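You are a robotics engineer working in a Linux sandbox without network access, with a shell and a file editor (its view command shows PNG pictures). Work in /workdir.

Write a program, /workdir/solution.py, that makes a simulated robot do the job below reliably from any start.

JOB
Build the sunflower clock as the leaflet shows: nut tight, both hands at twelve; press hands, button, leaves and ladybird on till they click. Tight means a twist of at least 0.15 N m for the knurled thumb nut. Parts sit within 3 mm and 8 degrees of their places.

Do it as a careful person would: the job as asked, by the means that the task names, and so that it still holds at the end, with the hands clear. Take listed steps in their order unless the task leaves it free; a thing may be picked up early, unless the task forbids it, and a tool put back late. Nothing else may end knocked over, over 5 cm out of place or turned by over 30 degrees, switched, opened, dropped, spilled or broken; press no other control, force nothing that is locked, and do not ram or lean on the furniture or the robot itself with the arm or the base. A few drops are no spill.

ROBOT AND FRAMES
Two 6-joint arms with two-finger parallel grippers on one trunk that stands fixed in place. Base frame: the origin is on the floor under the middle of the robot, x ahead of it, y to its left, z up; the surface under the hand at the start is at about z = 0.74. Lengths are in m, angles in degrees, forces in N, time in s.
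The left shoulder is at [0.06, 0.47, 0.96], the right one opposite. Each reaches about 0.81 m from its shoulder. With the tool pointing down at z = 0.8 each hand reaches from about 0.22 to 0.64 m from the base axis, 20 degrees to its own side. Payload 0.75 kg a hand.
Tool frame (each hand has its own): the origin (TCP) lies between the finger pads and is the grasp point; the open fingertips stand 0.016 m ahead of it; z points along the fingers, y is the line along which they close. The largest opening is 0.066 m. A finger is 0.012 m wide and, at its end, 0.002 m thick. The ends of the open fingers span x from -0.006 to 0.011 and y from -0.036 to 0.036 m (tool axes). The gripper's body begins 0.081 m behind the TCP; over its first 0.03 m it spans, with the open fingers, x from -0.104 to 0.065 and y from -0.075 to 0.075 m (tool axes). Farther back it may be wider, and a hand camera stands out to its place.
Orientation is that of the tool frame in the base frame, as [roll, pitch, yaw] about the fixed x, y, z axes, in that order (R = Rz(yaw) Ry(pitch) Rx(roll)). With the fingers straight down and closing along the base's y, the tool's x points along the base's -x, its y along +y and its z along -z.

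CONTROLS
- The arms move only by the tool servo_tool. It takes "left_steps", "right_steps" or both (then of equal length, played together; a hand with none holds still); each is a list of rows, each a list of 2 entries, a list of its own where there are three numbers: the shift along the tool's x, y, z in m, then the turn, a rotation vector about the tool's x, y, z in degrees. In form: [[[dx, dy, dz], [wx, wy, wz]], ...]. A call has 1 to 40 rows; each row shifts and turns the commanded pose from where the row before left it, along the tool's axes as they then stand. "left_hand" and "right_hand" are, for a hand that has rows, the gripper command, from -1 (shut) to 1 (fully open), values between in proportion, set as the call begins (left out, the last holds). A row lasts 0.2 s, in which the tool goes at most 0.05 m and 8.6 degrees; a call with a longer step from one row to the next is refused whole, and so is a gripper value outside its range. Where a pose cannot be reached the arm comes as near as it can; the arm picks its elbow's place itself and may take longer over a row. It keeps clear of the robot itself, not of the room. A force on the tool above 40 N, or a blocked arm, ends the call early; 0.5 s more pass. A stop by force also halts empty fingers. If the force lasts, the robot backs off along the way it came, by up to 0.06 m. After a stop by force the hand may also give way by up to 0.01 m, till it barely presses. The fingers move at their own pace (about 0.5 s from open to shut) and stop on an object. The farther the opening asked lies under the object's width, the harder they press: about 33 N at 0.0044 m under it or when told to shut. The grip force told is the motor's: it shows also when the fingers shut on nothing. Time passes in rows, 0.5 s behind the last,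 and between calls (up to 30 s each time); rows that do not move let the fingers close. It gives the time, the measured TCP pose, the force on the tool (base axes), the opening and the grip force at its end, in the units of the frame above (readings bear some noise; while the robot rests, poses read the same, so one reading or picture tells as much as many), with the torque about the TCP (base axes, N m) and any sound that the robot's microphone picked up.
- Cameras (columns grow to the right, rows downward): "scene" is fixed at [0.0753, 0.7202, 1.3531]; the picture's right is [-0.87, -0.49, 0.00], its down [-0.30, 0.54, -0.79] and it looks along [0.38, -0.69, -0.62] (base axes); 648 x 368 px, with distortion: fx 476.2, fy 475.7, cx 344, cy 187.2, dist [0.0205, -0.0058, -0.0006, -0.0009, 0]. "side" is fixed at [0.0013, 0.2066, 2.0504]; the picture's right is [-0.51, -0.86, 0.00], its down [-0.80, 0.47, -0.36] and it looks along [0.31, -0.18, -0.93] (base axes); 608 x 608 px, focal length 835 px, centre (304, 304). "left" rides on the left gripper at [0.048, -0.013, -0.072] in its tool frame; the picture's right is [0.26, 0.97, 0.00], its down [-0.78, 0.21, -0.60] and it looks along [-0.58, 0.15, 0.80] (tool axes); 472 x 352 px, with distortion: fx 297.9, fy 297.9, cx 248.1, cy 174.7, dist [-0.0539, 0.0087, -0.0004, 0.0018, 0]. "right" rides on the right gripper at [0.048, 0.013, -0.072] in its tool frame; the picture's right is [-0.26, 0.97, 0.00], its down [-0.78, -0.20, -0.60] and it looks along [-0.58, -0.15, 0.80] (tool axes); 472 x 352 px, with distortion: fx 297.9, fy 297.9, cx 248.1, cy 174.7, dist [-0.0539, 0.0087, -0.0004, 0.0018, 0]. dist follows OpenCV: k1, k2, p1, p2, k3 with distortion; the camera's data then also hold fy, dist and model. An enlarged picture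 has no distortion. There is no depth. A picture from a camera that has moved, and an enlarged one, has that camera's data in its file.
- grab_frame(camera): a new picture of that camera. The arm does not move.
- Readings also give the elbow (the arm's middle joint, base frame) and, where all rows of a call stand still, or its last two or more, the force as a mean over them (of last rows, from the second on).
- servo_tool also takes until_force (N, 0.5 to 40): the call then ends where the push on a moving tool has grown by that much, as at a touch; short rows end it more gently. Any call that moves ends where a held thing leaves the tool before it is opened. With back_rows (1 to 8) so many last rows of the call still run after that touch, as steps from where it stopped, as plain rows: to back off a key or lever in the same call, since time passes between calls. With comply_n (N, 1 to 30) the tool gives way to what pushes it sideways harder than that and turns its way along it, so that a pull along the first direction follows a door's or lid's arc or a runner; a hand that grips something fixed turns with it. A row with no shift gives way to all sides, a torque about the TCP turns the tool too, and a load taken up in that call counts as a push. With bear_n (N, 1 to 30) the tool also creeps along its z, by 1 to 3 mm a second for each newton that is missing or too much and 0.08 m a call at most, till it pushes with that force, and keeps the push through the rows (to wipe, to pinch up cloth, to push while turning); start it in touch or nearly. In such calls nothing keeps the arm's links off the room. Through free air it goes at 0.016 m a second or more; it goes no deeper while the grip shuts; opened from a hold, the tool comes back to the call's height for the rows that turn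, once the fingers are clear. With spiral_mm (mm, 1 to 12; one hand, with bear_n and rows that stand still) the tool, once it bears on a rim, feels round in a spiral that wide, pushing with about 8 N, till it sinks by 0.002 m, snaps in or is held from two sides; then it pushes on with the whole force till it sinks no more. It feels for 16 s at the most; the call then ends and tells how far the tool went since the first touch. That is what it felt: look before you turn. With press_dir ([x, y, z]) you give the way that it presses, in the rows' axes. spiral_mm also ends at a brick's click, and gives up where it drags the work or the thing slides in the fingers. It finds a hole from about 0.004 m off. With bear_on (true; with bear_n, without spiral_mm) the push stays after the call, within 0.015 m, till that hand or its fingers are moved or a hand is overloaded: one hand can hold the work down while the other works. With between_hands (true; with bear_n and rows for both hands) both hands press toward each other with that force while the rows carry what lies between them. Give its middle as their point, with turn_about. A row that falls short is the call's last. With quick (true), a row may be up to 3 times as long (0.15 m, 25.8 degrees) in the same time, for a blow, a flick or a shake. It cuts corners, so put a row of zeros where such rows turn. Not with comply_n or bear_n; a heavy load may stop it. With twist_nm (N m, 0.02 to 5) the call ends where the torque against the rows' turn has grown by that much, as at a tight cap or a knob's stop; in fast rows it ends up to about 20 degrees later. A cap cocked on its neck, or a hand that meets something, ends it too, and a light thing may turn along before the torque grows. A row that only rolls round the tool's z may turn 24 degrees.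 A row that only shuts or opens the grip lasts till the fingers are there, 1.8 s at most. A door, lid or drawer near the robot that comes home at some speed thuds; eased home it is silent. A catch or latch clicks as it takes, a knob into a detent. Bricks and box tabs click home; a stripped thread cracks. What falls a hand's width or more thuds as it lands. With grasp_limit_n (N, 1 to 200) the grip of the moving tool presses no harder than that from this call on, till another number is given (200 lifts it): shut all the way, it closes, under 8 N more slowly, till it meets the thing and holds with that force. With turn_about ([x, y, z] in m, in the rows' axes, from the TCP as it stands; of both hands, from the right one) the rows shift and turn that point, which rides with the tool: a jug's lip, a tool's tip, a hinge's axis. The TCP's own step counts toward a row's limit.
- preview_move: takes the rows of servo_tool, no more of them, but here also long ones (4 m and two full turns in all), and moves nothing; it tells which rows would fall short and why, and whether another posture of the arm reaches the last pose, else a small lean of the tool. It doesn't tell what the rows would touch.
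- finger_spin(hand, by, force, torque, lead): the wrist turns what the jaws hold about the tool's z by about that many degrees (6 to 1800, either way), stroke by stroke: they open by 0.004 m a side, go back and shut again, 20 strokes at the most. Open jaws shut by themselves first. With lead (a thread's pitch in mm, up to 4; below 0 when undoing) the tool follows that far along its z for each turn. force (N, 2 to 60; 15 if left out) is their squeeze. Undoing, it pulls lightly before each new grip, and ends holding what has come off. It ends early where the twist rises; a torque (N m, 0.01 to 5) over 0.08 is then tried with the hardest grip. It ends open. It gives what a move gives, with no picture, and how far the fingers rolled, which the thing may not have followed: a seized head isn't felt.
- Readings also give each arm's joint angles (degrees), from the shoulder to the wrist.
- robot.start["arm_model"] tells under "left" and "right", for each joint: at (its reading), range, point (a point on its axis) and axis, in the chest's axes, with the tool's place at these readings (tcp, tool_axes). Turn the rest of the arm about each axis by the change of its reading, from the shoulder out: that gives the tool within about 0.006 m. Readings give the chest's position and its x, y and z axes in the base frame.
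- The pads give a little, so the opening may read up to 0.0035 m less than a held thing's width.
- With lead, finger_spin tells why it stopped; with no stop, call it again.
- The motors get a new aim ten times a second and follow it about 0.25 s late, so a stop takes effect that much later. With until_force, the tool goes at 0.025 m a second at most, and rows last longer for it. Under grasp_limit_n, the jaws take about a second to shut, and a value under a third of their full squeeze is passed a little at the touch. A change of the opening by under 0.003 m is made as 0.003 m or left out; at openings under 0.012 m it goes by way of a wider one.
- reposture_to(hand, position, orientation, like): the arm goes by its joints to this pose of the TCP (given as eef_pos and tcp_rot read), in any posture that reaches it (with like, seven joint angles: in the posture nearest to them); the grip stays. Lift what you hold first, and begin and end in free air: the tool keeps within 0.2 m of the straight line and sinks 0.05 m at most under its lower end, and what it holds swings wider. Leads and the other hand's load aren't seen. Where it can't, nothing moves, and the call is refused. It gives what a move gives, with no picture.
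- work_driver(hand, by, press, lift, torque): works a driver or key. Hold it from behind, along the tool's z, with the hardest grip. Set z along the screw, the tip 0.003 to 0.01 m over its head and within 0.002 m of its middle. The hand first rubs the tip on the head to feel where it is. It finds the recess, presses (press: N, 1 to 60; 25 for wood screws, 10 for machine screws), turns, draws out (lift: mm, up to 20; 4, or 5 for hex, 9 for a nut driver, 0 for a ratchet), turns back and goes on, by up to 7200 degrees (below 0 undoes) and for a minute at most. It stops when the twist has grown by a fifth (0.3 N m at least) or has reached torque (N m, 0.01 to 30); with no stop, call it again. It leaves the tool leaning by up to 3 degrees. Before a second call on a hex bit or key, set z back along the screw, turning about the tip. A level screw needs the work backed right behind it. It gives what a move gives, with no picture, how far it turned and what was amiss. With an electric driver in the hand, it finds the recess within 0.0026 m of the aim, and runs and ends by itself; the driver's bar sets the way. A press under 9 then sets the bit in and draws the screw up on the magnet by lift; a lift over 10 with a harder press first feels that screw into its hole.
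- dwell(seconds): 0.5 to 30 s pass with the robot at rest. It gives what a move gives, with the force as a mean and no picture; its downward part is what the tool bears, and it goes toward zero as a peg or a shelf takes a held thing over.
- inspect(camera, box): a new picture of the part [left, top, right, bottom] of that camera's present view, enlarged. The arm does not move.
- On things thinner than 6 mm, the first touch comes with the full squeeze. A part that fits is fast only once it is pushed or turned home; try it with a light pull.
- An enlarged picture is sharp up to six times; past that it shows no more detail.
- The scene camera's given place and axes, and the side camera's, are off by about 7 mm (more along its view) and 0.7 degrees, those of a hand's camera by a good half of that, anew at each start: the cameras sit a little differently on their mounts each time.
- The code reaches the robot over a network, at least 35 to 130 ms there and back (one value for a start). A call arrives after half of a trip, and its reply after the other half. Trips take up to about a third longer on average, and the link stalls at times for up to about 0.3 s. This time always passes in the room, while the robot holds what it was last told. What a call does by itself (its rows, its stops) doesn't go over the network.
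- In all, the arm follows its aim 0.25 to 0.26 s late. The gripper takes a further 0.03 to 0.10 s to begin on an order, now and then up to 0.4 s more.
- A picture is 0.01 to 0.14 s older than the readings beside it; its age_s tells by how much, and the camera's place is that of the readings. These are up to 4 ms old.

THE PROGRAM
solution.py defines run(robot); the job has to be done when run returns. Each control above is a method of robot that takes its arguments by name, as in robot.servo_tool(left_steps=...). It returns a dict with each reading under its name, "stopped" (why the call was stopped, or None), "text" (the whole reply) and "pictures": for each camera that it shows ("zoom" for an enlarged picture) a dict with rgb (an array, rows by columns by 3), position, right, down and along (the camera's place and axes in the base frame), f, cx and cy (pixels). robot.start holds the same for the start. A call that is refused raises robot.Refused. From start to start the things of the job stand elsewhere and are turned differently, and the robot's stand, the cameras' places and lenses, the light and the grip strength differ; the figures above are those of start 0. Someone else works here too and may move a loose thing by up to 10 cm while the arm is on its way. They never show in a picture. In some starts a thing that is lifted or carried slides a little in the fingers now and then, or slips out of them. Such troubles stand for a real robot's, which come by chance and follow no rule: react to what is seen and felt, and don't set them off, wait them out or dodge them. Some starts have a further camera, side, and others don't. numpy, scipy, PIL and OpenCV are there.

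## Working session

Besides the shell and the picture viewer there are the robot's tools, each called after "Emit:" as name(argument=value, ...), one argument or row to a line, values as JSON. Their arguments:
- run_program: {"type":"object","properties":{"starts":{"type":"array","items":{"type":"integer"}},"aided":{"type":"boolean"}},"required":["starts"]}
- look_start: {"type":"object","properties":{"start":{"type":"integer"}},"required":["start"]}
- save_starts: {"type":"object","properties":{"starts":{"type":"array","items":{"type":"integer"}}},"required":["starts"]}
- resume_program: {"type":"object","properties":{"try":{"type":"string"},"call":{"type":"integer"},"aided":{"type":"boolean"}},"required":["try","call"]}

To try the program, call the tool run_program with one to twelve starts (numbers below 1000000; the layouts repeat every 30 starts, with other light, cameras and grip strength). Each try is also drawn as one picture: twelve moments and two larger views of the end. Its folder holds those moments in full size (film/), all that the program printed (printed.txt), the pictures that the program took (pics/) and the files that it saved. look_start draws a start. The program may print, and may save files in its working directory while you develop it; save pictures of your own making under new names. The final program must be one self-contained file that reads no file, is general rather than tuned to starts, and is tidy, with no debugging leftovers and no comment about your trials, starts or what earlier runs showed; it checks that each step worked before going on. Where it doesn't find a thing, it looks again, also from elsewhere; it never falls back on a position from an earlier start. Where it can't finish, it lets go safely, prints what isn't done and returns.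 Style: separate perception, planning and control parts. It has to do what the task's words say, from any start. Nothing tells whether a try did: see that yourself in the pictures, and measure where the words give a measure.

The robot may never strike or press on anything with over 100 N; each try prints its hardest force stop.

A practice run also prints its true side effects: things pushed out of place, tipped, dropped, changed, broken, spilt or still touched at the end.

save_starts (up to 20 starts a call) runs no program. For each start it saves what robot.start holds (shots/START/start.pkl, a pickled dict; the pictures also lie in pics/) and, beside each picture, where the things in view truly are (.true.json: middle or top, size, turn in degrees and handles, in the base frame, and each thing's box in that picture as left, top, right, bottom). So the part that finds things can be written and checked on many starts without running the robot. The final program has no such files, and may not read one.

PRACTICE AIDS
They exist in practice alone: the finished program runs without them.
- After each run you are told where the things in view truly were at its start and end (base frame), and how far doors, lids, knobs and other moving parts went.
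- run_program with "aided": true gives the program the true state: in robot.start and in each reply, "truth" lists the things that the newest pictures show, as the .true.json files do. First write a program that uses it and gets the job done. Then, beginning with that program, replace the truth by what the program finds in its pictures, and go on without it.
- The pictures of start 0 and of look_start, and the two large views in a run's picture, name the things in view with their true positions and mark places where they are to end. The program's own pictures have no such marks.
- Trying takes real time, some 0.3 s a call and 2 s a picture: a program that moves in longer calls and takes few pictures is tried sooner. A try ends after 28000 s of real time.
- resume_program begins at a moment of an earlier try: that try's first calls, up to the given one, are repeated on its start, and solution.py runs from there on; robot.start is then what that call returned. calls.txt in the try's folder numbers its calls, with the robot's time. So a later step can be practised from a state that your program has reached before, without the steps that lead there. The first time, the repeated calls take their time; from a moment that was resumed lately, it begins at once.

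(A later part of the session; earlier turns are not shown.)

```bash
cd /workdir; cp -r src old/src_i; cat src/00_head.py src/20_track.py
```

```text
"""Builds the sunflower clock with two arms.

The file has five parts: geometry, the kit's shapes, perception, planning and
control. Lengths are in metres and angles in radians unless a name says mm or
the value is passed through np.radians.
"""
import contextlib
import functools
import itertools
import re
from dataclasses import dataclass, replace

import cv2
import numpy as np
from scipy.optimize import least_squares
from scipy.spatial import ConvexHull
from scipy.spatial.transform import Rotation

MM = 1e-3
DEG = np.pi / 180
TABLE_Z = 0.74
DECK_EDGE = (0.186, 0.849)
UP = np.array([0.0, 0.0, 1.0])
HANGING = np.diag([1.0, -1.0, -1.0, 1.0])


# =============================================================================
# Geometry
# =============================================================================

def pose_of(position=(0, 0, 0), rotation=np.eye(3)):
    pose = np.eye(4)
    pose[:3, :3], pose[:3, 3] = rotation, position
    return pose


def turn(vector):
    return cv2.Rodrigues(np.asarray(vector, float))[0]


def turn_vector(rotation):
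    return Rotation.from_matrix(rotation[:3, :3]).as_rotvec()


def nearest_rotation(matrix):
    left, _, right = np.linalg.svd(matrix)
    return left @ right


def flat_pose(x, y, z=0.0, yaw=0.0):
    return pose_of((x, y, z), turn(UP * yaw))


def inverse(pose):
    return pose_of(-pose[:3, :3].T @ pose[:3, 3], pose[:3, :3].T)


def apply(pose, points):
    return np.asarray(points) @ pose[:3, :3].T + pose[:3, 3]


def nudge(pose, step):
    """The pose shifted and turned along its own axes."""
    return pose @ pose_of(step[:3], turn(step[3:]))


def step_between(first, second):
    """The inverse of nudge."""
    relative = inverse(first) @ second
    return np.r_[relative[:3, 3], turn_vector(relative)]


def shifted(pose, shift):
    return pose_of(pose[:3, 3] + shift, pose[:3, :3])


def backed(pose, distance):
    """The pose drawn back along its own z."""
    return pose @ pose_of((0, 0, -distance))


def yaw_of(pose):
    return np.arctan2(pose[1, 0] - pose[0, 1], pose[0, 0] + pose[1, 1])


def tilt_of(pose):
    return np.arccos(np.clip(pose[2, 2], -1, 1))


def wrap(angle, period=2 * np.pi):
    return (angle + period / 2) % period - period / 2


def heading(angle):
    return np.array([np.cos(angle), np.sin(angle), 0.0])


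def bearing_of(vector):
    return np.arctan2(vector[1], vector[0])


def norm(vectors):
    return np.linalg.norm(vectors, axis=-1)


def unit(vectors):
    return vectors / np.maximum(norm(vectors), 1e-12)[..., None]


def circle(radius, sides=48, phase=0.0):
    angles = phase + np.arange(sides) * 2 * np.pi / sides
    return radius * np.c_[np.cos(angles), np.sin(angles)]


class Prism:
    """A flat shape of even thickness: an outline and holes, all counter-clockwise, in mm."""
    CELL = 0.1 * MM

    def __init__(self, outline, holes, bottom, top):
        self.loops = [np.asarray(outline, float) * MM] + [np.asarray(h, float)[::-1] * MM for h in holes]
        self.bottom, self.top = bottom * MM, top * MM
        self.corner = self.loops[0].min(0) - MM
        self.raster = None

    def hull_points(self):
        return np.vstack([np.c_[self.loops[0], np.full(len(self.loops[0]), z)] for z in (self.bottom, self.top)])

    def edges(self, eye, spacing):
        """Points and tangents on the edges that show from the eye."""
        points, tangents = [], []
        for loop in self.loops:
            sides = np.roll(loop, -1, 0) - loop
            ends = np.cumsum(norm(sides))
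            count = max(int(ends[-1] / spacing), 8)
            along = (np.arange(count) + 0.5) * ends[-1] / count
            side = np.searchsorted(ends, along)
            ways = unit(sides)
            flat = loop[side] + sides[side] - ways[side] * (ends[side] - along)[:, None]
            facing = ways[:, 1] * (eye[0] - loop[:, 0]) - ways[:, 0] * (eye[1] - loop[:, 1]) > 0
            for z, open_face in ((self.top, eye[2] > self.top), (self.bottom, eye[2] < self.bottom)):
                shown = facing[side] | open_face
                points.append(np.c_[flat, np.full(count, z)][shown])
                tangents.append(np.c_[ways[side], np.zeros(count)][shown])
            before = np.roll(ways, 1, 0)
            convex = before[:, 0] * ways[:, 1] - before[:, 1] * ways[:, 0] > 0
            for corner in loop[convex & (facing != np.roll(facing, 1))]:
                slant = norm(eye[:2] - corner) / norm(eye - np.r_[corner, self.top])
                rungs = int((self.top - self.bottom) * slant / spacing)
                heights = self.bottom + (np.arange(rungs) + 0.5) / max(rungs, 1) * (self.top - self.bottom)
                points.append(np.c_[np.tile(corner, (rungs, 1)), heights])
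                tangents.append(np.tile(UP, (rungs, 1)))
        return np.vstack(points), np.vstack(tangents)

    def contains(self, points):
        if self.raster is None:
            size = np.ceil((self.loops[0].max(0) + MM - self.corner) / self.CELL).astype(int)
            raster = np.zeros(size[::-1], np.uint8)
            cv2.fillPoly(raster, [np.int32((loop - self.corner) / self.CELL) for loop in self.loops], 1)
            self.raster = cv2.erode(raster, np.ones((3, 3), np.uint8)).astype(bool)
        cells = np.clip(((points[..., :2] - self.corner) / self.CELL).astype(int), 0,
                        np.array(self.raster.shape[::-1]) - 1)
        return self.raster[cells[..., 1], cells[..., 0]]

    def hides(self, points, eye):
        return hides_within(self, points, eye, 14)


class Lathe:
    """An upright turned shape: (radius, height) pairs from the bottom up, in mm."""

    def __init__(self, profile, centre=(0, 0), creases=()):
        self.profile = np.asarray(profile, float) * MM
        self.centre = np.r_[centre, 0.0] * MM
        self.creases = creases
        self.bottom, self.top = self.profile[0, 1], self.profile[-1, 1]

    def hull_points(self):
        return np.vstack([np.c_[circle(r, 16), np.full(16, z)] for r, z in self.profile]) + self.centre

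    def edges(self, eye, spacing):
        """Points and tangents on the outline, and on the marked creases, as seen from the eye."""
        eye = eye - self.centre
        bearing, away = np.arctan2(eye[1], eye[0]), np.hypot(*eye[:2])
        rise = np.diff(self.profile, axis=0)
        normals = np.vstack([[0, -1], unit(np.c_[rise[:, 1], -rise[:, 0]]), [0, 1]])
        points, tangents = [], []
        for index, (radius, z) in enumerate(self.profile):
            count = max(int(2 * np.pi * radius / spacing), 6)
            angles = bearing + (np.arange(count) + 0.5) * 2 * np.pi / count
            below, above = (n[0] * (away * np.cos(angles - bearing) - radius) + n[1] * (eye[2] - z) > 0
                            for n in normals[index:index + 2])
            angles = angles[(below | above) if index in self.creases else (below != above)]
            points.append(np.c_[radius * np.cos(angles), radius * np.sin(angles), np.full(len(angles), z)])
            tangents.append(np.c_[-np.sin(angles), np.cos(angles), np.zeros(len(angles))])
        for (radius, z), (wider, higher), (out, up) in zip(self.profile, rise, normals[1:]):
            limb = (radius - up / max(out, 1e-9) * (eye[2] - z)) / max(away, 1e-9)
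            if abs(limb) >= 1:
                continue
            for angle in (bearing - np.arccos(limb), bearing + np.arccos(limb)):
                start, way = radius * heading(angle) + z * UP, wider * heading(angle) + higher * UP
                count = int(norm(np.cross(way, unit(eye - start))) / spacing + 0.5)
                points.append(start + np.outer((np.arange(count) + 0.5) / max(count, 1), way))
                tangents.append(np.tile(unit(way), (count, 1)))
        return np.vstack(points) + self.centre, np.vstack(tangents)

    def contains(self, points):
        radius = np.interp(points[..., 2], self.profile[:, 1], self.profile[:, 0])
        return norm(points[..., :2] - self.centre[:2]) < radius - 0.08 * MM

    def hides(self, points, eye):
        return hides_within(self, points, eye, 24)


def hides_within(solid, points, eye, probes):
    """Whether the lines from the points to the eye pass through an upright solid."""
    rays = eye - points
    climb = np.where(np.abs(rays[:, 2]) < 1e-9, 1e-9, rays[:, 2])
    enter, leave = np.sort(np.clip(np.c_[solid.bottom - points[:, 2], solid.top - points[:, 2]]
                                   / climb[:, None], 0, 1), axis=1).T
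    shares = enter[:, None] + np.outer(leave - enter, np.linspace(0.02, 0.98, probes))
    return solid.contains(points[:, None] + shares[..., None] * rays[:, None]).any(1) & (leave - enter > 1e-5)


class Block:
    """A convex shape given by its corners in mm. Among the cut corners, where it goes on, it has no edges."""

    def __init__(self, corners, cut=()):
        self.corners = np.array([*corners, *cut], float) * MM
        hull = ConvexHull(self.corners)
        self.planes = hull.equations
        ridges = [(face, other, *np.delete(hull.simplices[face], k))
                  for face, others in enumerate(hull.neighbors) for k, other in enumerate(others) if face < other]
        self.ridges = [ridge for ridge in ridges if min(ridge[2:]) < len(corners)]

    def hull_points(self):
        return self.corners

    def edges(self, eye, spacing):
        """Points and tangents on the outline as seen from the eye."""
        facing = self.planes @ np.r_[eye, 1] > 0
        points, tangents = [np.zeros((0, 3))], [np.zeros((0, 3))]
        for face, other, first, second in self.ridges:
            if facing[face] != facing[other]:
                start, way = self.corners[first], self.corners[second] - self.corners[first]
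                count = int(norm(np.cross(way, unit(eye - start))) / spacing + 0.5)
                points.append(start + np.outer((np.arange(count) + 0.5) / max(count, 1), way))
                tangents.append(np.tile(unit(way), (count, 1)))
        return np.vstack(points), np.vstack(tangents)

    def distance(self, points):
        return (points @ self.planes[:, :3].T + self.planes[:, 3]).max(1)

    def hides(self, points, eye):
        outside = points @ self.planes[:, :3].T + self.planes[:, 3] + 0.03 * MM
        rate = (eye - points) @ self.planes[:, :3].T
        crossing = -outside / np.where(np.abs(rate) < 1e-12, 1e-12, rate)
        return (np.where(rate < 0, crossing, 0).max(1).clip(0) < np.where(rate >= 0, crossing, 1).min(1).clip(None, 1))


# =============================================================================
# Perception: fitting shapes to the edges in pictures
# =============================================================================

class Frame:
    """A pose relative to a parent frame. An anchor is a pose that the frame is known to stay near."""

    def __init__(self, local, parent=None):
        self.local, self.parent, self.anchor = local, parent, None

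    def world(self):
        return self.local if self.parent is None else self.parent.world() @ self.local

    def chain(self):
        return [self] + (self.parent.chain() if self.parent else [])

    def attach(self, parent):
        """Makes the frame ride on another one, or on none, from where it is."""
        self.local = self.world() if parent is None else inverse(parent.world()) @ self.world()
        self.parent, self.anchor = parent, None


class Body:
    """Solids that ride on a frame."""

    def __init__(self, solids, frame):
        self.solids, self.frame = solids, frame
        self.hull = np.vstack([solid.hull_points() for solid in solids])
        self.middle = (self.hull.min(0) + self.hull.max(0)) / 2
        self.radius = norm(self.hull - self.middle).max()

    def world_hull(self):
        return apply(self.frame.world(), self.hull)

    def hides(self, points, eye):
        """Which of the world points the body hides from the eye."""
        to_body = inverse(self.frame.world())
        points, eye = apply(to_body, points), apply(to_body, eye)
        near = np.flatnonzero(norm(np.cross(unit(points - eye), self.middle - eye)) < self.radius)
        result = np.zeros(len(points), bool)
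        if len(near):
            result[near] = np.any([solid.hides(points[near], eye) for solid in self.solids], axis=0)
        return result


def balance(normals):
    """Weights, summing to one, under which edges of a rare direction count as much as those of a common one."""
    weights = (normals @ np.linalg.inv(normals.T @ normals + 15 * np.eye(2)) * normals).sum(1)
    return weights / max(weights.sum(), 1e-9)


def hidden(points, eye, bodies):
    return np.any([body.hides(points, eye) for body in bodies], axis=0)


class View:
    """An enlarged picture, which has no distortion, and the frame of the camera that took it."""

    def __init__(self, picture, frame):
        self.rgb = np.asarray(picture['rgb'])
        self.image = cv2.GaussianBlur(self.rgb.astype(np.float32), (0, 0), 0.7)
        self.focal = float(picture['f'])
        self.centre = np.array([picture['cx'], picture['cy']], float) - 0.5
        self.size = np.array(self.rgb.shape[1::-1])
        self.frame = frame
        self.fields = {}

    def eye(self):
        return self.frame.world()[:3, 3]

    def project(self, points):
        local = apply(inverse(self.frame.world()), points)
        return self.centre + self.focal * local[..., :2] / np.maximum(local[..., 2:], 1e-3)

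    def inside(self, pixels, margin=0):
        return ((pixels >= margin) & (pixels <= self.size - 1 - margin)).all(-1)

    def scale_at(self, point):
        """Pixels per metre."""
        return self.focal / max(norm(point - self.eye()), 0.03)

    def sample(self, pixels):
        pixels = np.ascontiguousarray(pixels, np.float32)
        return cv2.remap(self.image, pixels[..., 0], pixels[..., 1], cv2.INTER_LINEAR, borderMode=cv2.BORDER_REPLICATE)

    def edge_fields(self, shrink, border):
        """For eight directions, how clearly each pixel of the shrunk picture lies on an edge across that direction."""
        if (shrink, border) not in self.fields:
            image = cv2.resize(self.image, None, fx=1 / shrink, fy=1 / shrink, interpolation=cv2.INTER_AREA)
            image = cv2.GaussianBlur(image, (0, 0), 0.8)
            dx, dy = (cv2.Sobel(image, cv2.CV_32F, a, 1 - a, scale=1 / 8) for a in (1, 0))
            xx, xy, yy = (dx * dx).sum(2), (dx * dy).sum(2), (dy * dy).sum(2)
            fields = []
            for angle in np.arange(8) * np.pi / 8:
                across = np.cos(angle) ** 2 * xx + np.sin(2 * angle) * xy + np.sin(angle) ** 2 * yy
                field = across / (xx + yy + 1) * np.sqrt(np.maximum(across, 0) / (xx + yy + 150))
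                fields.append(np.pad(np.float32(field), border))
            self.fields[shrink, border] = fields
        return self.fields[shrink, border]

    def best_place(self, pixels, normals, reach, zoom, spin):
        """The points as they lie best on edges, when shifted by up to reach pixels, zoomed and spun by up to that much."""
        shrink = max(1.5, round(reach / 18, 1))
        span = int(np.ceil(reach / shrink))
        fields = self.edge_fields(shrink, 2 * span)
        every = max(1, len(pixels) // 120)
        angles, weights = np.arctan2(normals[::every, 1], normals[::every, 0]), balance(normals)[::every]
        bins = np.round(angles / np.pi * len(fields)).astype(int) % len(fields)
        middle = pixels.mean(0)
        spokes = (pixels - middle) @ [1, 1j]
        pitch = 2.5 * shrink / np.abs(spokes).max()
        grid = np.arange(-span, span + 1) / span
        nearness = 1 - 0.1 * (grid[:, None] ** 2 + grid ** 2)
        trials = []
        for a, b in itertools.product(*(np.linspace(-1, 1, 2 * n + 1) if n else [0] for n in
                                        (min(round(zoom / pitch), 5), min(round(spin / pitch), 5)))):
            moved = spokes * np.exp(a * zoom + 1j * b * spin)
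            moved = middle + np.c_[moved.real, moved.imag]
            cells = np.round((moved[::every] + 0.5) / shrink - 0.5).astype(int) + span
            cells = np.clip(cells, 0, np.array(fields[0].shape[::-1]) - 2 * span - 1)
            windows = np.array([fields[k][y:y + 2 * span + 1, x:x + 2 * span + 1] for k, (x, y) in zip(bins, cells)])
            total = nearness * np.tensordot(np.float32(weights), windows, 1)
            y, x = np.unravel_index(total.argmax(), total.shape)
            trials.append((total.max() * (1 - 0.05 * (a * a + b * b)), moved + (np.array([x, y]) - span) * shrink))
        return max(trials, key=lambda trial: trial[0])[1]


class Outline:
    """The edge points of one body that one view shows, and where the picture has them."""
    SPACING = 4.0
    MIN_CONTRAST = 3.5

    def __init__(self, view, body, hiders):
        self.view, self.body = view, body
        pose, eye = body.frame.world(), view.eye()
        self.scale = view.scale_at(apply(pose, body.middle))
        spacing = max(self.SPACING / self.scale, 0.3 * MM)
        edges = [solid.edges(apply(inverse(pose), eye), spacing) for solid in body.solids]
        points, tangents = (np.vstack(e) for e in zip(*edges))
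        world = apply(pose, points)
        self.kept = np.flatnonzero(view.inside(view.project(world), 3))
        self.kept = self.kept[~hidden(world[self.kept], eye, hiders)]
        self.points, self.tangents = points[self.kept], tangents[self.kept]
        self.targets = self.normals = self.found = None

    def projected(self):
        pose = self.body.frame.world()
        pixels = self.view.project(apply(pose, self.points))
        ways = unit(self.view.project(apply(pose, self.points + 1e-4 * self.tangents)) - pixels)
        return pixels, ways[:, ::-1] * [1, -1]

    def search(self, reach):
        """Looks along each normal, so many pixels far, for the nearest clear edge that runs the right way."""
        pixels, self.normals = self.projected()
        offsets = np.arange(-np.ceil(reach) - 2, np.ceil(reach) + 2.1, 0.5)
        lines = pixels[:, None] + offsets[None, :, None] * self.normals[:, None]
        sideways = 1.2 * (self.normals[:, ::-1] * [1, -1])[:, None]
        left, middle, right = (self.view.sample(lines + k * sideways) for k in (-1, 0, 1))
        profile = (left + middle + right) / 3
        across = norm(profile[:, 4:] - profile[:, :-4]) / 2
        lengthwise = norm(right - left)[:, 2:-2] / 2.4
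        offsets = offsets[2:-2]
        before, peak, after = across[:, :-2], across[:, 1:-1], across[:, 2:]
        good = (peak >= before) & (peak > after) & (peak > self.MIN_CONTRAST) & (lengthwise[:, 1:-1] < 0.6 * peak + 1)
        merit = good * np.sqrt(np.minimum(peak, 30)) * np.exp(-(offsets[1:-1] / reach) ** 2)
        rows, best = np.arange(len(pixels)), merit.argmax(1)
        before, peak, after = before[rows, best], peak[rows, best], after[rows, best]
        offset = offsets[1:-1][best] + 0.25 * (before - after) / np.minimum(before - 2 * peak + after, -1e-6)
        self.found = merit[rows, best] > 0
        self.targets = pixels + np.where(self.found, offset, 0)[:, None] * self.normals

    def residuals(self):
        pixels = self.view.project(apply(self.body.frame.world(), self.points))
        return ((self.targets - pixels) * self.normals).sum(1)

    def jacobians(self, free):
        """For each free frame, how far a step of it moves the points along their normals, in pixels."""
        camera = self.view.frame.world()
        world = apply(self.body.frame.world(), self.points)
        local = apply(inverse(camera), world)
        depth = local[:, 2:]
        pull = np.c_[self.normals, -(self.normals * local[:, :2]).sum(1, keepdims=True) / depth]
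        pull = pull * self.view.focal / depth @ camera[:3, :3].T
        on_body, on_camera = self.body.frame.chain(), self.view.frame.chain()
        for frame in on_body + on_camera:
            sign = (frame in on_body) - (frame in on_camera)
            if sign and frame in free:
                pose = frame.world()
                yield frame, sign * np.c_[pull @ pose[:3, :3], np.cross(world - pose[:3, 3], pull) @ pose[:3, :3]]

    def noise(self):
        """How far off, in pixels, a rightly matched point may lie."""
        return np.hypot(0.5, 0.05 * MM * self.scale)

    def matches(self):
        return self.found & (np.abs(self.residuals()) < 2 * self.noise())


class Fit:
    """Moves free frames until the edges of the tracked bodies lie on those in the views.

    The bodies come in groups that keep together. Each free frame has a slack: how far it may be from its anchor, or
    else from where it was, in mm and degrees along its own axes.
    """

    def __init__(self, views, groups, hiders, slack):
        self.views, self.groups, self.hiders = views, groups, hiders
        self.before = {frame: frame.local for frame in slack}
        self.priors = {frame: frame.local if frame.anchor is None else frame.anchor for frame in slack}
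        self.slots = {frame: slice(6 * k, 6 * k + 6) for k, frame in enumerate(slack)}
        self.stiffness = np.concatenate([np.repeat([MM, DEG], 3) * slack[frame] for frame in slack]) ** -2.0
        self.outlines = []

    def visible(self, views, bodies):
        outlines = [Outline(view, body, self.hiders) for view in views for body in bodies]
        return [outline for outline in outlines if len(outline.points) >= 6]

    def catch(self, reach, spin=4 * DEG):
        """Brings each group within a few pixels of where the views show it, from that far off."""
        caught, farthest = [], 0
        for view, group in itertools.product(self.views, self.groups):
            outlines = self.visible([view], group)
            if sum(len(outline.points) for outline in outlines) < 20:
                continue
            pixels, normals = (np.vstack(values) for values in zip(*(outline.projected() for outline in outlines)))
            reach_pixels = reach * outlines[0].scale
            targets = view.best_place(pixels, normals, reach_pixels, reach_pixels / view.focal, spin)
            farthest = max(farthest, norm(targets - pixels).max())
            for outline in outlines:
                count = len(outline.points)
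                outline.normals, outline.found = outline.projected()[1], np.ones(count, bool)
                outline.targets, targets = targets[:count], targets[count:]
            caught += outlines
        for softness in np.geomspace(farthest + 3, 3, 5):
            self.step(caught, softness)
        return self

    def refine(self, reaches=(10, 6, 3, 2)):
        """Searches for the edges, so many pixels far in each round, and closes in on them."""
        for reach in reaches:
            self.outlines = self.visible(self.views, sum(self.groups, []))
            for outline in self.outlines:
                outline.search(max(reach, 3 * outline.noise()))
            for softness in (reach / 2, reach / 3, reach / 4):
                self.step(self.outlines, softness)
        return self

    def solve(self, reach, spin=4 * DEG, starts=(), further=()):
        """Tries from where things are expected and from the starts, then from further starts and from farther off,
        till every view bears every group out. A start has some frames expected at other poses. The best try stays.
        """
        tries, priors = [], self.priors
        for begins, far, enough in ((({}, *starts), 0, 0.62), (further, 0, 0.62), ([{}], reach, 0.5), ([{}], 2 * reach, 0)):
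            for begin in begins:
                self.place({**self.before, **begin})
                self.priors = {**priors, **begin}
                if far:
                    self.catch(far, spin)
                shares = self.refine((9, 6, 3, 2)).shares() or [0]
                merit = (np.mean(shares) + min(shares)) / 2 - 0.02 * bool(tries)
                tries.append((merit, min(shares), {frame: frame.local for frame in self.before}, self.outlines))
            _, worst, poses, self.outlines = max(tries, key=lambda attempt: attempt[0])
            if worst >= enough:
                break
        self.place(poses)
        return self

    def step(self, outlines, softness):
        """One robust Gauss-Newton step."""
        normal = np.diag(self.stiffness)
        gradient = -self.stiffness * np.concatenate([step_between(p, frame.local) for frame, p in self.priors.items()])
        for outline in outlines:
            residuals = outline.residuals()
            spread = max(outline.noise(), softness)
            weights = outline.found / (1 + (residuals / (1.5 * spread)) ** 2) ** 2 / (2 * min(spread, 3)) ** 2
            rows = np.zeros((len(residuals), len(gradient)))
            for frame, block in outline.jacobians(self.slots):
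                rows[:, self.slots[frame]] = block
            normal += rows.T @ (rows * weights[:, None])
            gradient += rows.T @ (weights * residuals)
        step = np.linalg.solve(normal, gradient)
        for frame, slot in self.slots.items():
            frame.local = nudge(frame.local, step[slot])

    def support(self, group, view):
        """The share of the group's edge points that the view bears out, and their number."""
        outlines = [outline for outline in self.outlines if outline.body in group and outline.view is view]
        if not outlines:
            return 0.0, 0
        matches = np.concatenate([outline.matches() for outline in outlines])
        return matches @ balance(np.vstack([outline.normals for outline in outlines])), len(matches)

    def shares(self):
        supports = [self.support(group, view) for view, group in itertools.product(self.views, self.groups)]
        return [share for share, count in supports if count >= 30]

    def agreement(self, group):
        """How well the views bear the group out; little where they hardly show it."""
        shares, counts = np.array([self.support(group, view) for view in self.views]).T
        weights = np.minimum(counts, 100)
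        return shares @ weights / max(weights.sum(), 20)

    def keep(self, least=0.5):
        """Whether the pictures bear out every group; if not, the frames go back to where they were."""
        kept = (all(self.agreement(group) >= least for group in self.groups)
                and all(share >= 0.6 * least for share in self.shares()))
        if not kept:
            self.place(self.before)
        return kept

    @staticmethod
    def place(poses):
        for frame, pose in poses.items():
            frame.local = pose
```

```bash
cd /workdir; cat src/22_colour.py; sed -n '1,6p;95,400p' src/25_scene.py
```

```text
# =============================================================================
# Perception: spotting parts by their colour
# =============================================================================

# Colours as multiples of the table's red, green and blue, which takes out the light and the camera's cast.
# Further samples stand for a colour in shade or under glare.
COLOURS = {
    'table': [(1, 1, 1), (0.6, 0.6, 0.6)],
    'dark': [(0.15, 0.15, 0.15)],
    'white': [(1.6, 1.75, 1.9)],
    'green': [(0.4, 0.88, 0.69)],
    'orange': [(1.48, 0.95, 0.47)],
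    'yellow': [(1.47, 1.34, 0.45), (1.5, 1.45, 0.62)],
    'brown': [(0.69, 0.55, 0.47), (0.45, 0.33, 0.3)],
    'ochre': [(1.14, 1.03, 0.66), (1.55, 1.55, 1.02)],
    'red': [(1.14, 0.4, 0.47), (1.15, 0.6, 0.65)],
    'blue': [(0.34, 0.56, 1.38)],
    'slate': [(0.5, 0.7, 1.0)],
}
PLAIN = ('table', 'dark', 'white')

CELL = 1.5 * MM
MAP_CORNER, MAP_SHAPE = np.array([0.1, -0.5]), (760, 440)


def cells_of(points):
    """Rows and columns on the map of the table."""
    cells = np.clip(np.round((points[..., :2] - MAP_CORNER) / CELL).astype(int), 0, np.array(MAP_SHAPE[::-1]) - 1)
    return cells[..., 1], cells[..., 0]


def look_up(table_map, points):
    return table_map[cells_of(points)]


def disc_mask(radius):
    return cv2.getStructuringElement(cv2.MORPH_ELLIPSE, (2 * round(radius / CELL) + 1,) * 2)


def colour_features(rgb):
    red, green, blue = np.moveaxis(np.log(np.asarray(rgb, np.float32) + 0.05), -1, 0)
    return np.stack([red - green, blue - green, 0.3 * green], -1)


def table_colour(view):
    """The commonest light colour that the view has where the kit lies."""
    points = [(x, y, TABLE_Z) for x in np.arange(0.28, 0.55, 0.01) for y in np.arange(-0.2, 0.35, 0.01)]
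    pixels = view.project(np.array(points))
    colours = view.sample(pixels[view.inside(pixels)][None])[0]
    colours = colours[colours.min(1) > 50]
    features = colour_features(colours / 128)
    alike = norm(features[:, None] - features) < 0.06
    return np.median(colours[alike[alike.sum(1).argmax()]], axis=0)


class ColourView:
    """A view with a colour's name for each pixel."""

    def __init__(self, view, table):
        self.view = view
        names, samples = zip(*[(name, sample) for name in COLOURS for sample in COLOURS[name]])
        features = colour_features(view.image / table)
        self.names = np.array(names)
        self.labels = np.argmin([((features - f) ** 2).sum(-1) for f in colour_features(samples)], axis=0)

    def mask(self, colours):
        return np.isin(self.names, colours)[self.labels].astype(np.uint8)

    def from_above(self, mask, height):
        """The mask on the map of the table, for things of that height."""
        to_camera = inverse(self.view.frame.world())
        plane = to_camera[:3] @ np.array([[CELL, 0, MAP_CORNER[0]], [0, CELL, MAP_CORNER[1]],
                                          [0, 0, TABLE_Z + height], [0, 0, 1]])
        lens = np.array([[self.view.focal, 0, self.view.centre[0]], [0, self.view.focal, self.view.centre[1]], [0, 0, 1]])
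        top = cv2.warpPerspective(mask * np.float32(1), lens @ plane, MAP_SHAPE[::-1],
                                  flags=cv2.INTER_LINEAR | cv2.WARP_INVERSE_MAP)
        rows, columns = np.ogrid[:MAP_SHAPE[0], :MAP_SHAPE[1]]
        depth = plane[2, 0] * columns + plane[2, 1] * rows + plane[2, 2]
        return ((top > 0.5) & (depth > 0) & (depth < 0.65)).astype(np.uint8)

    def candidates(self, kind, lift=0.0):
        """Poses on the table where, that far above it, the part's colour has about its shape; the best first."""
        top = self.from_above(self.mask(kind.colours), lift + 0.8 * kind.solids[0].top)
        stencils = stencils_of(kind)
        reach = len(stencils[0][1]) // 2
        area = (stencils[0][1] > 0).sum()
        count, _, boxes, _ = cv2.connectedComponentsWithStats(cv2.dilate(top, disc_mask(CELL)))
        padded = np.pad(np.float32(top), 2 * reach)
        found = []
        for left, upper, width, height, size in boxes[1:]:
            if size > 0.45 * area:
                margin = reach // 3
                window = padded[upper + reach - margin:upper + height + 3 * reach + margin,
                                left + reach - margin:left + width + 3 * reach + margin]
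                peaks = [(*cv2.minMaxLoc(cv2.matchTemplate(window, stencil, cv2.TM_CCORR))[1::2], yaw)
                         for yaw, stencil in stencils]
                merit, cell, yaw = max(peaks)
                place = MAP_CORNER + (np.add(cell, (left, upper)) - margin) * CELL
                found.append((merit, flat_pose(*place, TABLE_Z, yaw)))
        paper = cv2.blur(np.float32(self.from_above(self.mask(['white']), 0)), (35, 35))
        return [pose for merit, pose in sorted(found, key=lambda item: -item[0])
                if merit > 0.35 and look_up(paper, pose[:3, 3]) < 0.35]

    def share(self, body, colours, hiders):
        """How much of the body's visible top has one of the colours."""
        points = apply(body.frame.world(), body.kind.skin)
        pixels = self.view.project(points)
        shown = self.view.inside(pixels) & ~hidden(points, self.view.eye(), hiders)
        columns, rows = np.round(pixels[shown]).astype(int).T
        return self.mask(colours)[rows, columns].sum() / max(shown.sum(), len(points) / 8)


@functools.lru_cache(maxsize=None)
def stencils_of(kind):
    """For some turns of the part, weights that count for its footprint and against what lies round it."""
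    reach = int((norm(kind.skin[:, :2]).max() + 10 * MM) / CELL)
    grid = np.dstack([*np.meshgrid(*[np.arange(-reach, reach + 1) * CELL] * 2), np.full((2 * reach + 1,) * 2, MM)])
    period = 30 if len(kind.lookalikes) > 1 else kind.period
    stencils = []
    for yaw in np.arange(0, max(period, 1), min(10, max(period, 1) / 6 if period else 10)) * DEG:
        points = apply(flat_pose(0, 0, 0, -yaw), grid)
        inside = np.any([solid.contains(points) for solid in kind.solids], axis=0).astype(np.uint8)
        around = cv2.dilate(inside, disc_mask(8 * MM)) - cv2.dilate(inside, disc_mask(2 * MM))
        stencils.append((yaw, np.float32(inside / inside.sum() - around / around.sum())))
    return stencils


# =============================================================================
# Perception: what is where
# =============================================================================

def joint_biases(arms, sightings):
    """How far each joint's reading is off, so that all sightings of a part have it flat on the table, at one place."""
    parts = list(dict.fromkeys(sighting.part for sighting in sightings))
    noise = np.r_[1.5, 1.5, 1, 0.5, 0.5, 0.3] * np.repeat([MM, DEG], 3)

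    def residuals(values):
        biases, places = dict(zip(arms, values[:12].reshape(2, 6))), dict(zip(parts, values[12:].reshape(-1, 3)))
        misses = []
        for sighting in sightings:
            pose, (x, y, yaw) = sighting.pose(biases[sighting.arm]), places[sighting.part]
            misses.append(np.r_[pose[:3, 3] - (x, y, TABLE_Z), pose[:2, 2], wrap(yaw_of(pose) - yaw, 30 * DEG)] / noise)
        return np.r_[np.ravel(misses), values[:12] / np.radians(np.tile([2, 1, 2, 3, 3, 4], 2))]

    values = np.r_[arms[0].bias, arms[1].bias, np.ravel([(*p.pose[:2, 3], yaw_of(p.pose)) for p in parts])]
    for loss in ('soft_l1', 'cauchy'):
        values = least_squares(residuals, values, loss=loss, f_scale=1.5, x_scale=0.01, max_nfev=15).x
    return values[:12].reshape(2, 6)


def surroundings(parts, margin):
    hull = np.vstack([part.world_hull() for part in parts])
    return np.vstack([hull + margin * heading(angle) for angle in np.arange(4) * np.pi / 2])


def perches(base):
    """Level poses, spread over the top of a part."""
    return [pose_of(top) for top in {tuple(np.round(top / 0.014)): top for top in apply(base.pose, base.kind.skin)}.values()]


def slants(part, pose, eye):
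    """Poses in which the part looks about as it does in the given one: nearer or farther, level or leaning."""
    leans = [np.eye(3), *(turn(14 * DEG * heading(angle)) for angle in np.arange(6) * np.pi / 3)]
    return [pose_of(along_sight(eye, apply(pose, part.middle), height), lean @ pose[:3, :3]) @ pose_of(-part.middle)
            for height, lean in itertools.product(np.arange(0.015, 0.1, 0.02), leans)]


def lying(shift, turn_by):
    """The slack of a thing that lies flat."""
    return [shift, shift, 1e-3, 1e-3, 1e-3, turn_by]


def floating(shift, turn_by):
    return [shift] * 3 + [turn_by] * 3


TOOL_SLACK = floating(1.5, 0.4)
SEAT_SLACK = [0.3, 0.3, 0.1, 0.1, 0.1, 1]


class Scene:
    """The parts and the other things on the table, as the hands' cameras show them."""

    def __init__(self, arms):
        self.arms = arms
        self.parts = {kind: Part(kind) for kind in KIT}
        self.stalk = self.parts[STALK]
        self.table_colours = {}
        self.sightings, self.glances = [], []
        self.biases_known = False
        self.strangers = np.zeros((0, 2))

    def known(self):
        return [part for part in self.parts.values() if part.certainty]

    def hiders(self):
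        return [*self.known(), *(body for arm in self.arms for body in arm.bodies)]

    def riding(self, frame):
        return [part for part in self.parts.values() if part.frame.parent is frame]

    def group(self, part):
        """The part and what is seated on it."""
        return [part, *(rider for rider in self.riding(part.frame) if rider.seated)]

    def is_past(self, part, gate):
        """Whether the part has surely gone over the gate of its post at that height."""
        pose = inverse(self.stalk.pose) @ part.pose
        lifted_side = pose[2, 3] + 0.15 * part.radius * tilt_of(pose)
        return (lifted_side < gate - part.kind.bite * MM and tilt_of(pose) < 12 * DEG
                and norm((pose - part.kind.seat_pose())[:2, 3]) < 4.5 * MM)

    def is_round_post(self, part):
        """Whether the part lies so near the axis of its post that this must go through its hole."""
        pose = inverse(self.stalk.pose) @ part.pose
        return part.certainty > 0 and norm((pose - part.kind.seat_pose())[:2, 3]) < max(0.2 * part.radius, 7 * MM)

    def colour_view(self, arm, view):
        if arm not in self.table_colours:
            self.table_colours[arm] = table_colour(view)
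        return ColourView(view, self.table_colours[arm])

    def calibrate(self, arm, slack):
        """Finds how the camera sits on the hand from where it sees the fingers."""
        fingers = list(arm.fingers.values())
        view = arm.picture()
        fit = Fit([view], [fingers], self.hiders(), {arm.camera: floating(slack, 0.1 * slack)})
        if slack > 1:
            fit.catch(0.012, 0).refine((20, 12, 8))
        return fit.refine((5, 3, 2)).keep(0.75)

    # -- finding things -----------------------------------------------------------------------------------------------

    def forget_loose(self):
        """Forgets the loose parts. The stalk, which others may hide, counts as lying where it did till it is seen."""
        self.sightings, self.glances = [], []
        self.stalk.certainty = min(self.stalk.certainty, 0.3)
        for part in self.parts.values():
            if part.loose and part is not self.stalk:
                part.forget()

    def review_clock(self):
        """Counts parts that lie round their posts as brought there. If the clock does not look as it should, and no
        nut holds it together, its parts may have been knocked off their seats.
        """
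        for kind in STEPS:
            if self.parts[kind].loose and self.is_round_post(self.parts[kind]):
                self.parts[kind].frame.attach(self.stalk.frame)
        if self.stalk in self.doubtful() and self.parts[NUT].loose:
            for rider in self.riding(self.stalk.frame):
                rider.frame.anchor = None

    def doubtful(self):
        return [part for part in self.parts.values() if part.loose and part.certainty < 0.7]

    def spot(self, arm):
        """Looks for the loose parts in what the hand's camera shows now, and keeps the likeliest place of each."""
        colours = self.colour_view(arm, arm.picture())
        self.glances.append((arm, arm.joints, colours))
        for part in sorted(self.parts.values(), key=lambda part: -part.radius):
            for pose in self.candidates(part, colours) if part.loose else ():
                wanted = self.is_landmark(part) and norm(pose[:3, 3] - part.pose[:3, 3]) < 0.05
                if (wanted or part.certainty < 0.85) and not self.taken(pose[:3, 3], part):
                    self.examine(arm, part, pose)

    def spot_aloft(self, arm):
        """Looks for doubtful parts on or against others: by their colour and, as brass hardly shows on yellow, by edges."""
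        for part in self.doubtful():
            if self.riding(part.frame):
                continue
            colours = self.colour_view(arm, arm.picture())
            searches = [slants(part, shifted(pose, 0.03 * UP), colours.view.eye())
                        for pose in colours.candidates(part.kind, 0.03)[:2]]
            if 'ochre' in part.kind.colours:
                searches += [perches(base) for base in self.known() if base.radius > 0.025]
            for poses in searches:
                if part in self.doubtful():
                    self.try_poses(arm, part, poses)

    def try_poses(self, arm, part, poses):
        """Fits the part from each of these poses, and examines the best outcome."""
        before, hiders, trials = part.frame.local, [*{*self.hiders(), part}], []
        view = arm.picture(np.vstack([apply(pose, part.hull) for pose in poses]))
        for pose in poses:
            part.frame.local = pose
            fit = Fit([view], [[part]], hiders, {part.frame: floating(8, 8)}).catch(0.012).refine((10, 6, 3))
            trials.append((fit.agreement([part]), part.pose))
        part.frame.local = before
        agreement, pose = max(trials, key=lambda trial: trial[0])
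        if agreement > 0.45:
            self.examine(arm, part, pose, maybe_aloft=True)

    def candidates(self, part, colours):
        """Where the part may lie. A stalk that bears petals shows by them, and its turn by the green of its stem."""
        group = self.group(part)
        if len(group) == 1:
            return colours.candidates(part.kind)[:3]
        petals, before, turns = RING if self.parts[DIAL].loose else DIAL, part.frame.local, []
        for pose, other in itertools.product(colours.candidates(petals, petals.rest * MM)[:2], (np.eye(4), *PETAL_TURNS)):
            part.frame.local = pose @ other
            turns.append((colours.share(part, part.kind.colours, [*self.hiders(), *group]), part.pose))
        part.frame.local = before
        return [pose for green, pose in sorted(turns, key=lambda item: -item[0])[:2] if green > 0.3]

    def is_landmark(self, part):
        """Whether sightings of the part are to tell the joints' biases."""
        return part.radius > 0.05 and not self.biases_known

    def taken(self, point, asker):
        """Whether a surely known part covers that point of the table."""
        return any(norm(apply(part.pose, part.kind.skin)[:, :2] - point[:2]).min() < 6 * MM for part in self.known()
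                   if part.certainty > 0.75 and self.stalk not in (part, asker) and part is not asker)

    def examine(self, arm, part, pose, maybe_aloft=False):
        """Takes the part to lie near that pose, if an enlarged picture bears that out better than its last place."""
        before, group = part.frame.local, self.group(part)
        part.frame.local = pose
        view = arm.picture(surroundings(group, 0.015))
        hiders = [*{*self.hiders(), *group}]
        rise, lean = (8, 8) if maybe_aloft else (6, 3) if self.is_landmark(part) else (1, 0.2)
        slack = {part.frame: [10, 10, rise, lean, lean, 10]}
        Fit([view], [group], hiders, slack).catch(0.012).refine((14, 10, 6, 4))
        clear = self.choose_turn(view, part, hiders)
        fit = Fit([view], [group], hiders, slack).refine((4, 2))
        whole = sum(len(Outline(view, body, [part, *self.riding(part.frame)]).points) for body in group)
        shown = fit.support(group, view)[1] / max(whole, 1)
        colour = self.colour_view(arm, view).share(part, part.kind.colours, hiders)
        certainty = fit.agreement(group) * min(1, 0.3 + shown) * min(1, 0.4 + colour) * (1 if clear else 0.65)
        relative, part.frame.local = inverse(arm.pose) @ part.pose, before
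        if certainty > 0.5:
            self.add(Sighting(arm, arm.joints, part, relative, certainty, maybe_aloft))

    def choose_turn(self, view, part, hiders):
        """Gives the part that one of its lookalike poses which clearly fits best; returns whether there is one."""
        trials, found, group = [], part.pose, self.group(part)
        for other in (np.eye(4), *part.kind.lookalikes):
            part.frame.local = found @ other
            fit = Fit([view], [group], hiders, {part.frame: lying(3, 3)}).refine((6, 3))
            trials.append((fit.agreement(group), part.pose))
        (best, pose), *others = sorted(trials, key=lambda trial: -trial[0])
        clear = all(best - agreement > 0.02 for agreement, _ in others)
        part.frame.local = pose if clear else found
        return clear

    def add(self, sighting):
        """Places each part by its best sighting, with the joints' biases that fit the landmarks best."""
        self.sightings.append(sighting)
        self.place_sighted()
        sure = [seen for seen in self.sightings if self.is_landmark(seen.part) and seen.certainty > 0.7
                and norm(seen.place()[:3, 3] - seen.part.pose[:3, 3]) < 0.05]
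        if any(seen is sighting for seen in sure):
            for arm, bias in zip(self.arms, joint_biases(self.arms, sure)):
                arm.reset(bias)
            self.place_sighted()

    def place_sighted(self):
        for sighting in sorted(self.sightings, key=lambda sighting: sighting.certainty):
            sighting.part.frame.local, sighting.part.certainty = sighting.place(), sighting.certainty

    def map_strangers(self):
        """Notes where coloured things stand that are no part of the kit."""
        vivid, bare = np.zeros(MAP_SHAPE, bool), np.zeros(MAP_SHAPE, bool)
        while self.glances:
            arm, joints, colours = self.glances.pop()
            colours.view.frame = Frame(arm.kinematics.pose(joints + arm.bias) @ arm.camera.local)
            mask = 1 - colours.mask(PLAIN)
            _, blobs = cv2.connectedComponents(mask)
            pixels = colours.view.project(np.vstack([apply(p.pose, p.kind.skin) for p in self.known()]))
            columns, rows = np.round(pixels[colours.view.inside(pixels)]).astype(int).T
            mask[np.isin(blobs, blobs[rows, columns])] = 0
            vivid |= cv2.morphologyEx(colours.from_above(mask, 0), cv2.MORPH_OPEN, disc_mask(5 * MM)) > 0
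            bare |= cv2.erode(colours.from_above(colours.mask(['table']), 0), disc_mask(8 * MM)) > 0
        self.strangers = MAP_CORNER + np.argwhere((vivid & ~bare)[::3, ::3])[:, ::-1] * 3 * CELL

    # -- measuring things that are about where they are expected ------------------------------------------------------

    def sight(self, arm, part, doubt, slack=None, tool_slack=TOOL_SLACK):
        """Measures a resting part, which may be that far off, and the hand's pose with it."""
        if part.frame.parent is self.stalk.frame:
            return self.sight(arm, self.stalk, doubt) and self.find_on_post([arm], part)
        group = self.group(part)
        view = arm.picture(surroundings(group, doubt + 5 * MM))
        slacks = {part.frame: slack or (floating if is_aloft(part.pose) else lying)(doubt / MM, 3), arm.tool: tool_slack}
        return Fit([view], [group], self.hiders(), slacks).solve(doubt, 8 * DEG).keep(0.5 if len(group) == 1 else 0.45)

    def keeps_turn(self, arm, part):
        """Whether a part that has just been measured lies the way round that it was taken to."""
        before = part.pose
        if part.loose and part.kind.lookalikes:
            self.choose_turn(arm.picture(surroundings([part], 5 * MM)), part, self.hiders())
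        return abs(yaw_of(inverse(before) @ part.pose)) < 15 * DEG

    def sight_held(self, arm, part, doubt):
        """Measures how a part sits in the hand. One view hardly tells its depth, so that is left to its swing."""
        group = self.group(part)
        view = arm.picture(surroundings(group, doubt + 3 * MM))
        slack = floating(doubt / MM, 1.5 * doubt / MM)
        slack[2] = 0.15 + slack[3] * DEG * norm(part.frame.local[:3, 3] - FINGERTIPS) / MM
        fit = Fit([view], [group], self.hiders(), {part.frame: slack}).solve(doubt, 8 * DEG, further=part.swivels())
        return fit.keep(0.5 if part.kind.period else 0.4)

    def watch(self, arms, part, slack, guesses=()):
        """Measures a part against the clock, from the hand that handles it and maybe from the side.

        Returns the hands whose pictures bear the result out, each with how well it does so for the part.
        """
        if self.stalk.loose:
            self.stalk.lay_flat()
        clock = [built for built in self.group(self.stalk) if built is not part]
        post = self.stalk.pose @ part.kind.seat_pose()
        around = apply(post, np.c_[circle(0.032, 8), np.zeros(8)])
        near = [point + offset for point in (post[:3, 3], part.pose[:3, 3]) for offset in (-0.015 * UP, 0.02 * UP)]
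        crops = np.vstack([around, around - 0.02 * UP, surroundings([part], 3 * MM)]), np.vstack([around, near])
        views = {arm: arm.picture(crop) for arm, crop in zip(arms, crops)}
        slacks = {**{built.frame: SEAT_SLACK for built in clock}, **{arm.tool: TOOL_SLACK for arm in arms},
                  self.stalk.frame: [1, 1, 0.2, 0.3, 0.3, 0.7], part.frame: slack}
        starts = [{part.frame: guess} for guess in guesses]
        for witnesses in dict.fromkeys([tuple(arms), *zip(arms)]):
            fit = Fit([views[arm] for arm in witnesses], [[part], clock], self.hiders(), slacks)
            if fit.solve(5 * MM, starts=starts, further=part.swivels()).keep(0.45):
                return {arm: fit.support([part], views[arm])[0] for arm in witnesses}
        return {}

    def find_on_post(self, arms, part):
        """Measures a part that is left on its post: it rests on its seat, is caught above that, or hangs askew."""
        last, anchor = part.frame.local, part.frame.anchor
        caught = [part.on_post(gate * MM) for gate in part.kind.gates if gate < part.kind.tip]
        part.frame.local = part.frame.anchor = part.on_post(part.kind.rest * MM)
        witnesses = self.watch(arms, part, [0.5, 0.5, 10, 3, 3, 3], [last, *caught])
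        if not witnesses or (part.radius > 0.05 and is_askew(part.frame.local)):
            part.frame.local, part.frame.anchor = part.frame.local if witnesses else last, None
            witnesses = self.watch(arms, part, floating(5, 6)) or witnesses
        part.frame.anchor = anchor
        return witnesses
```

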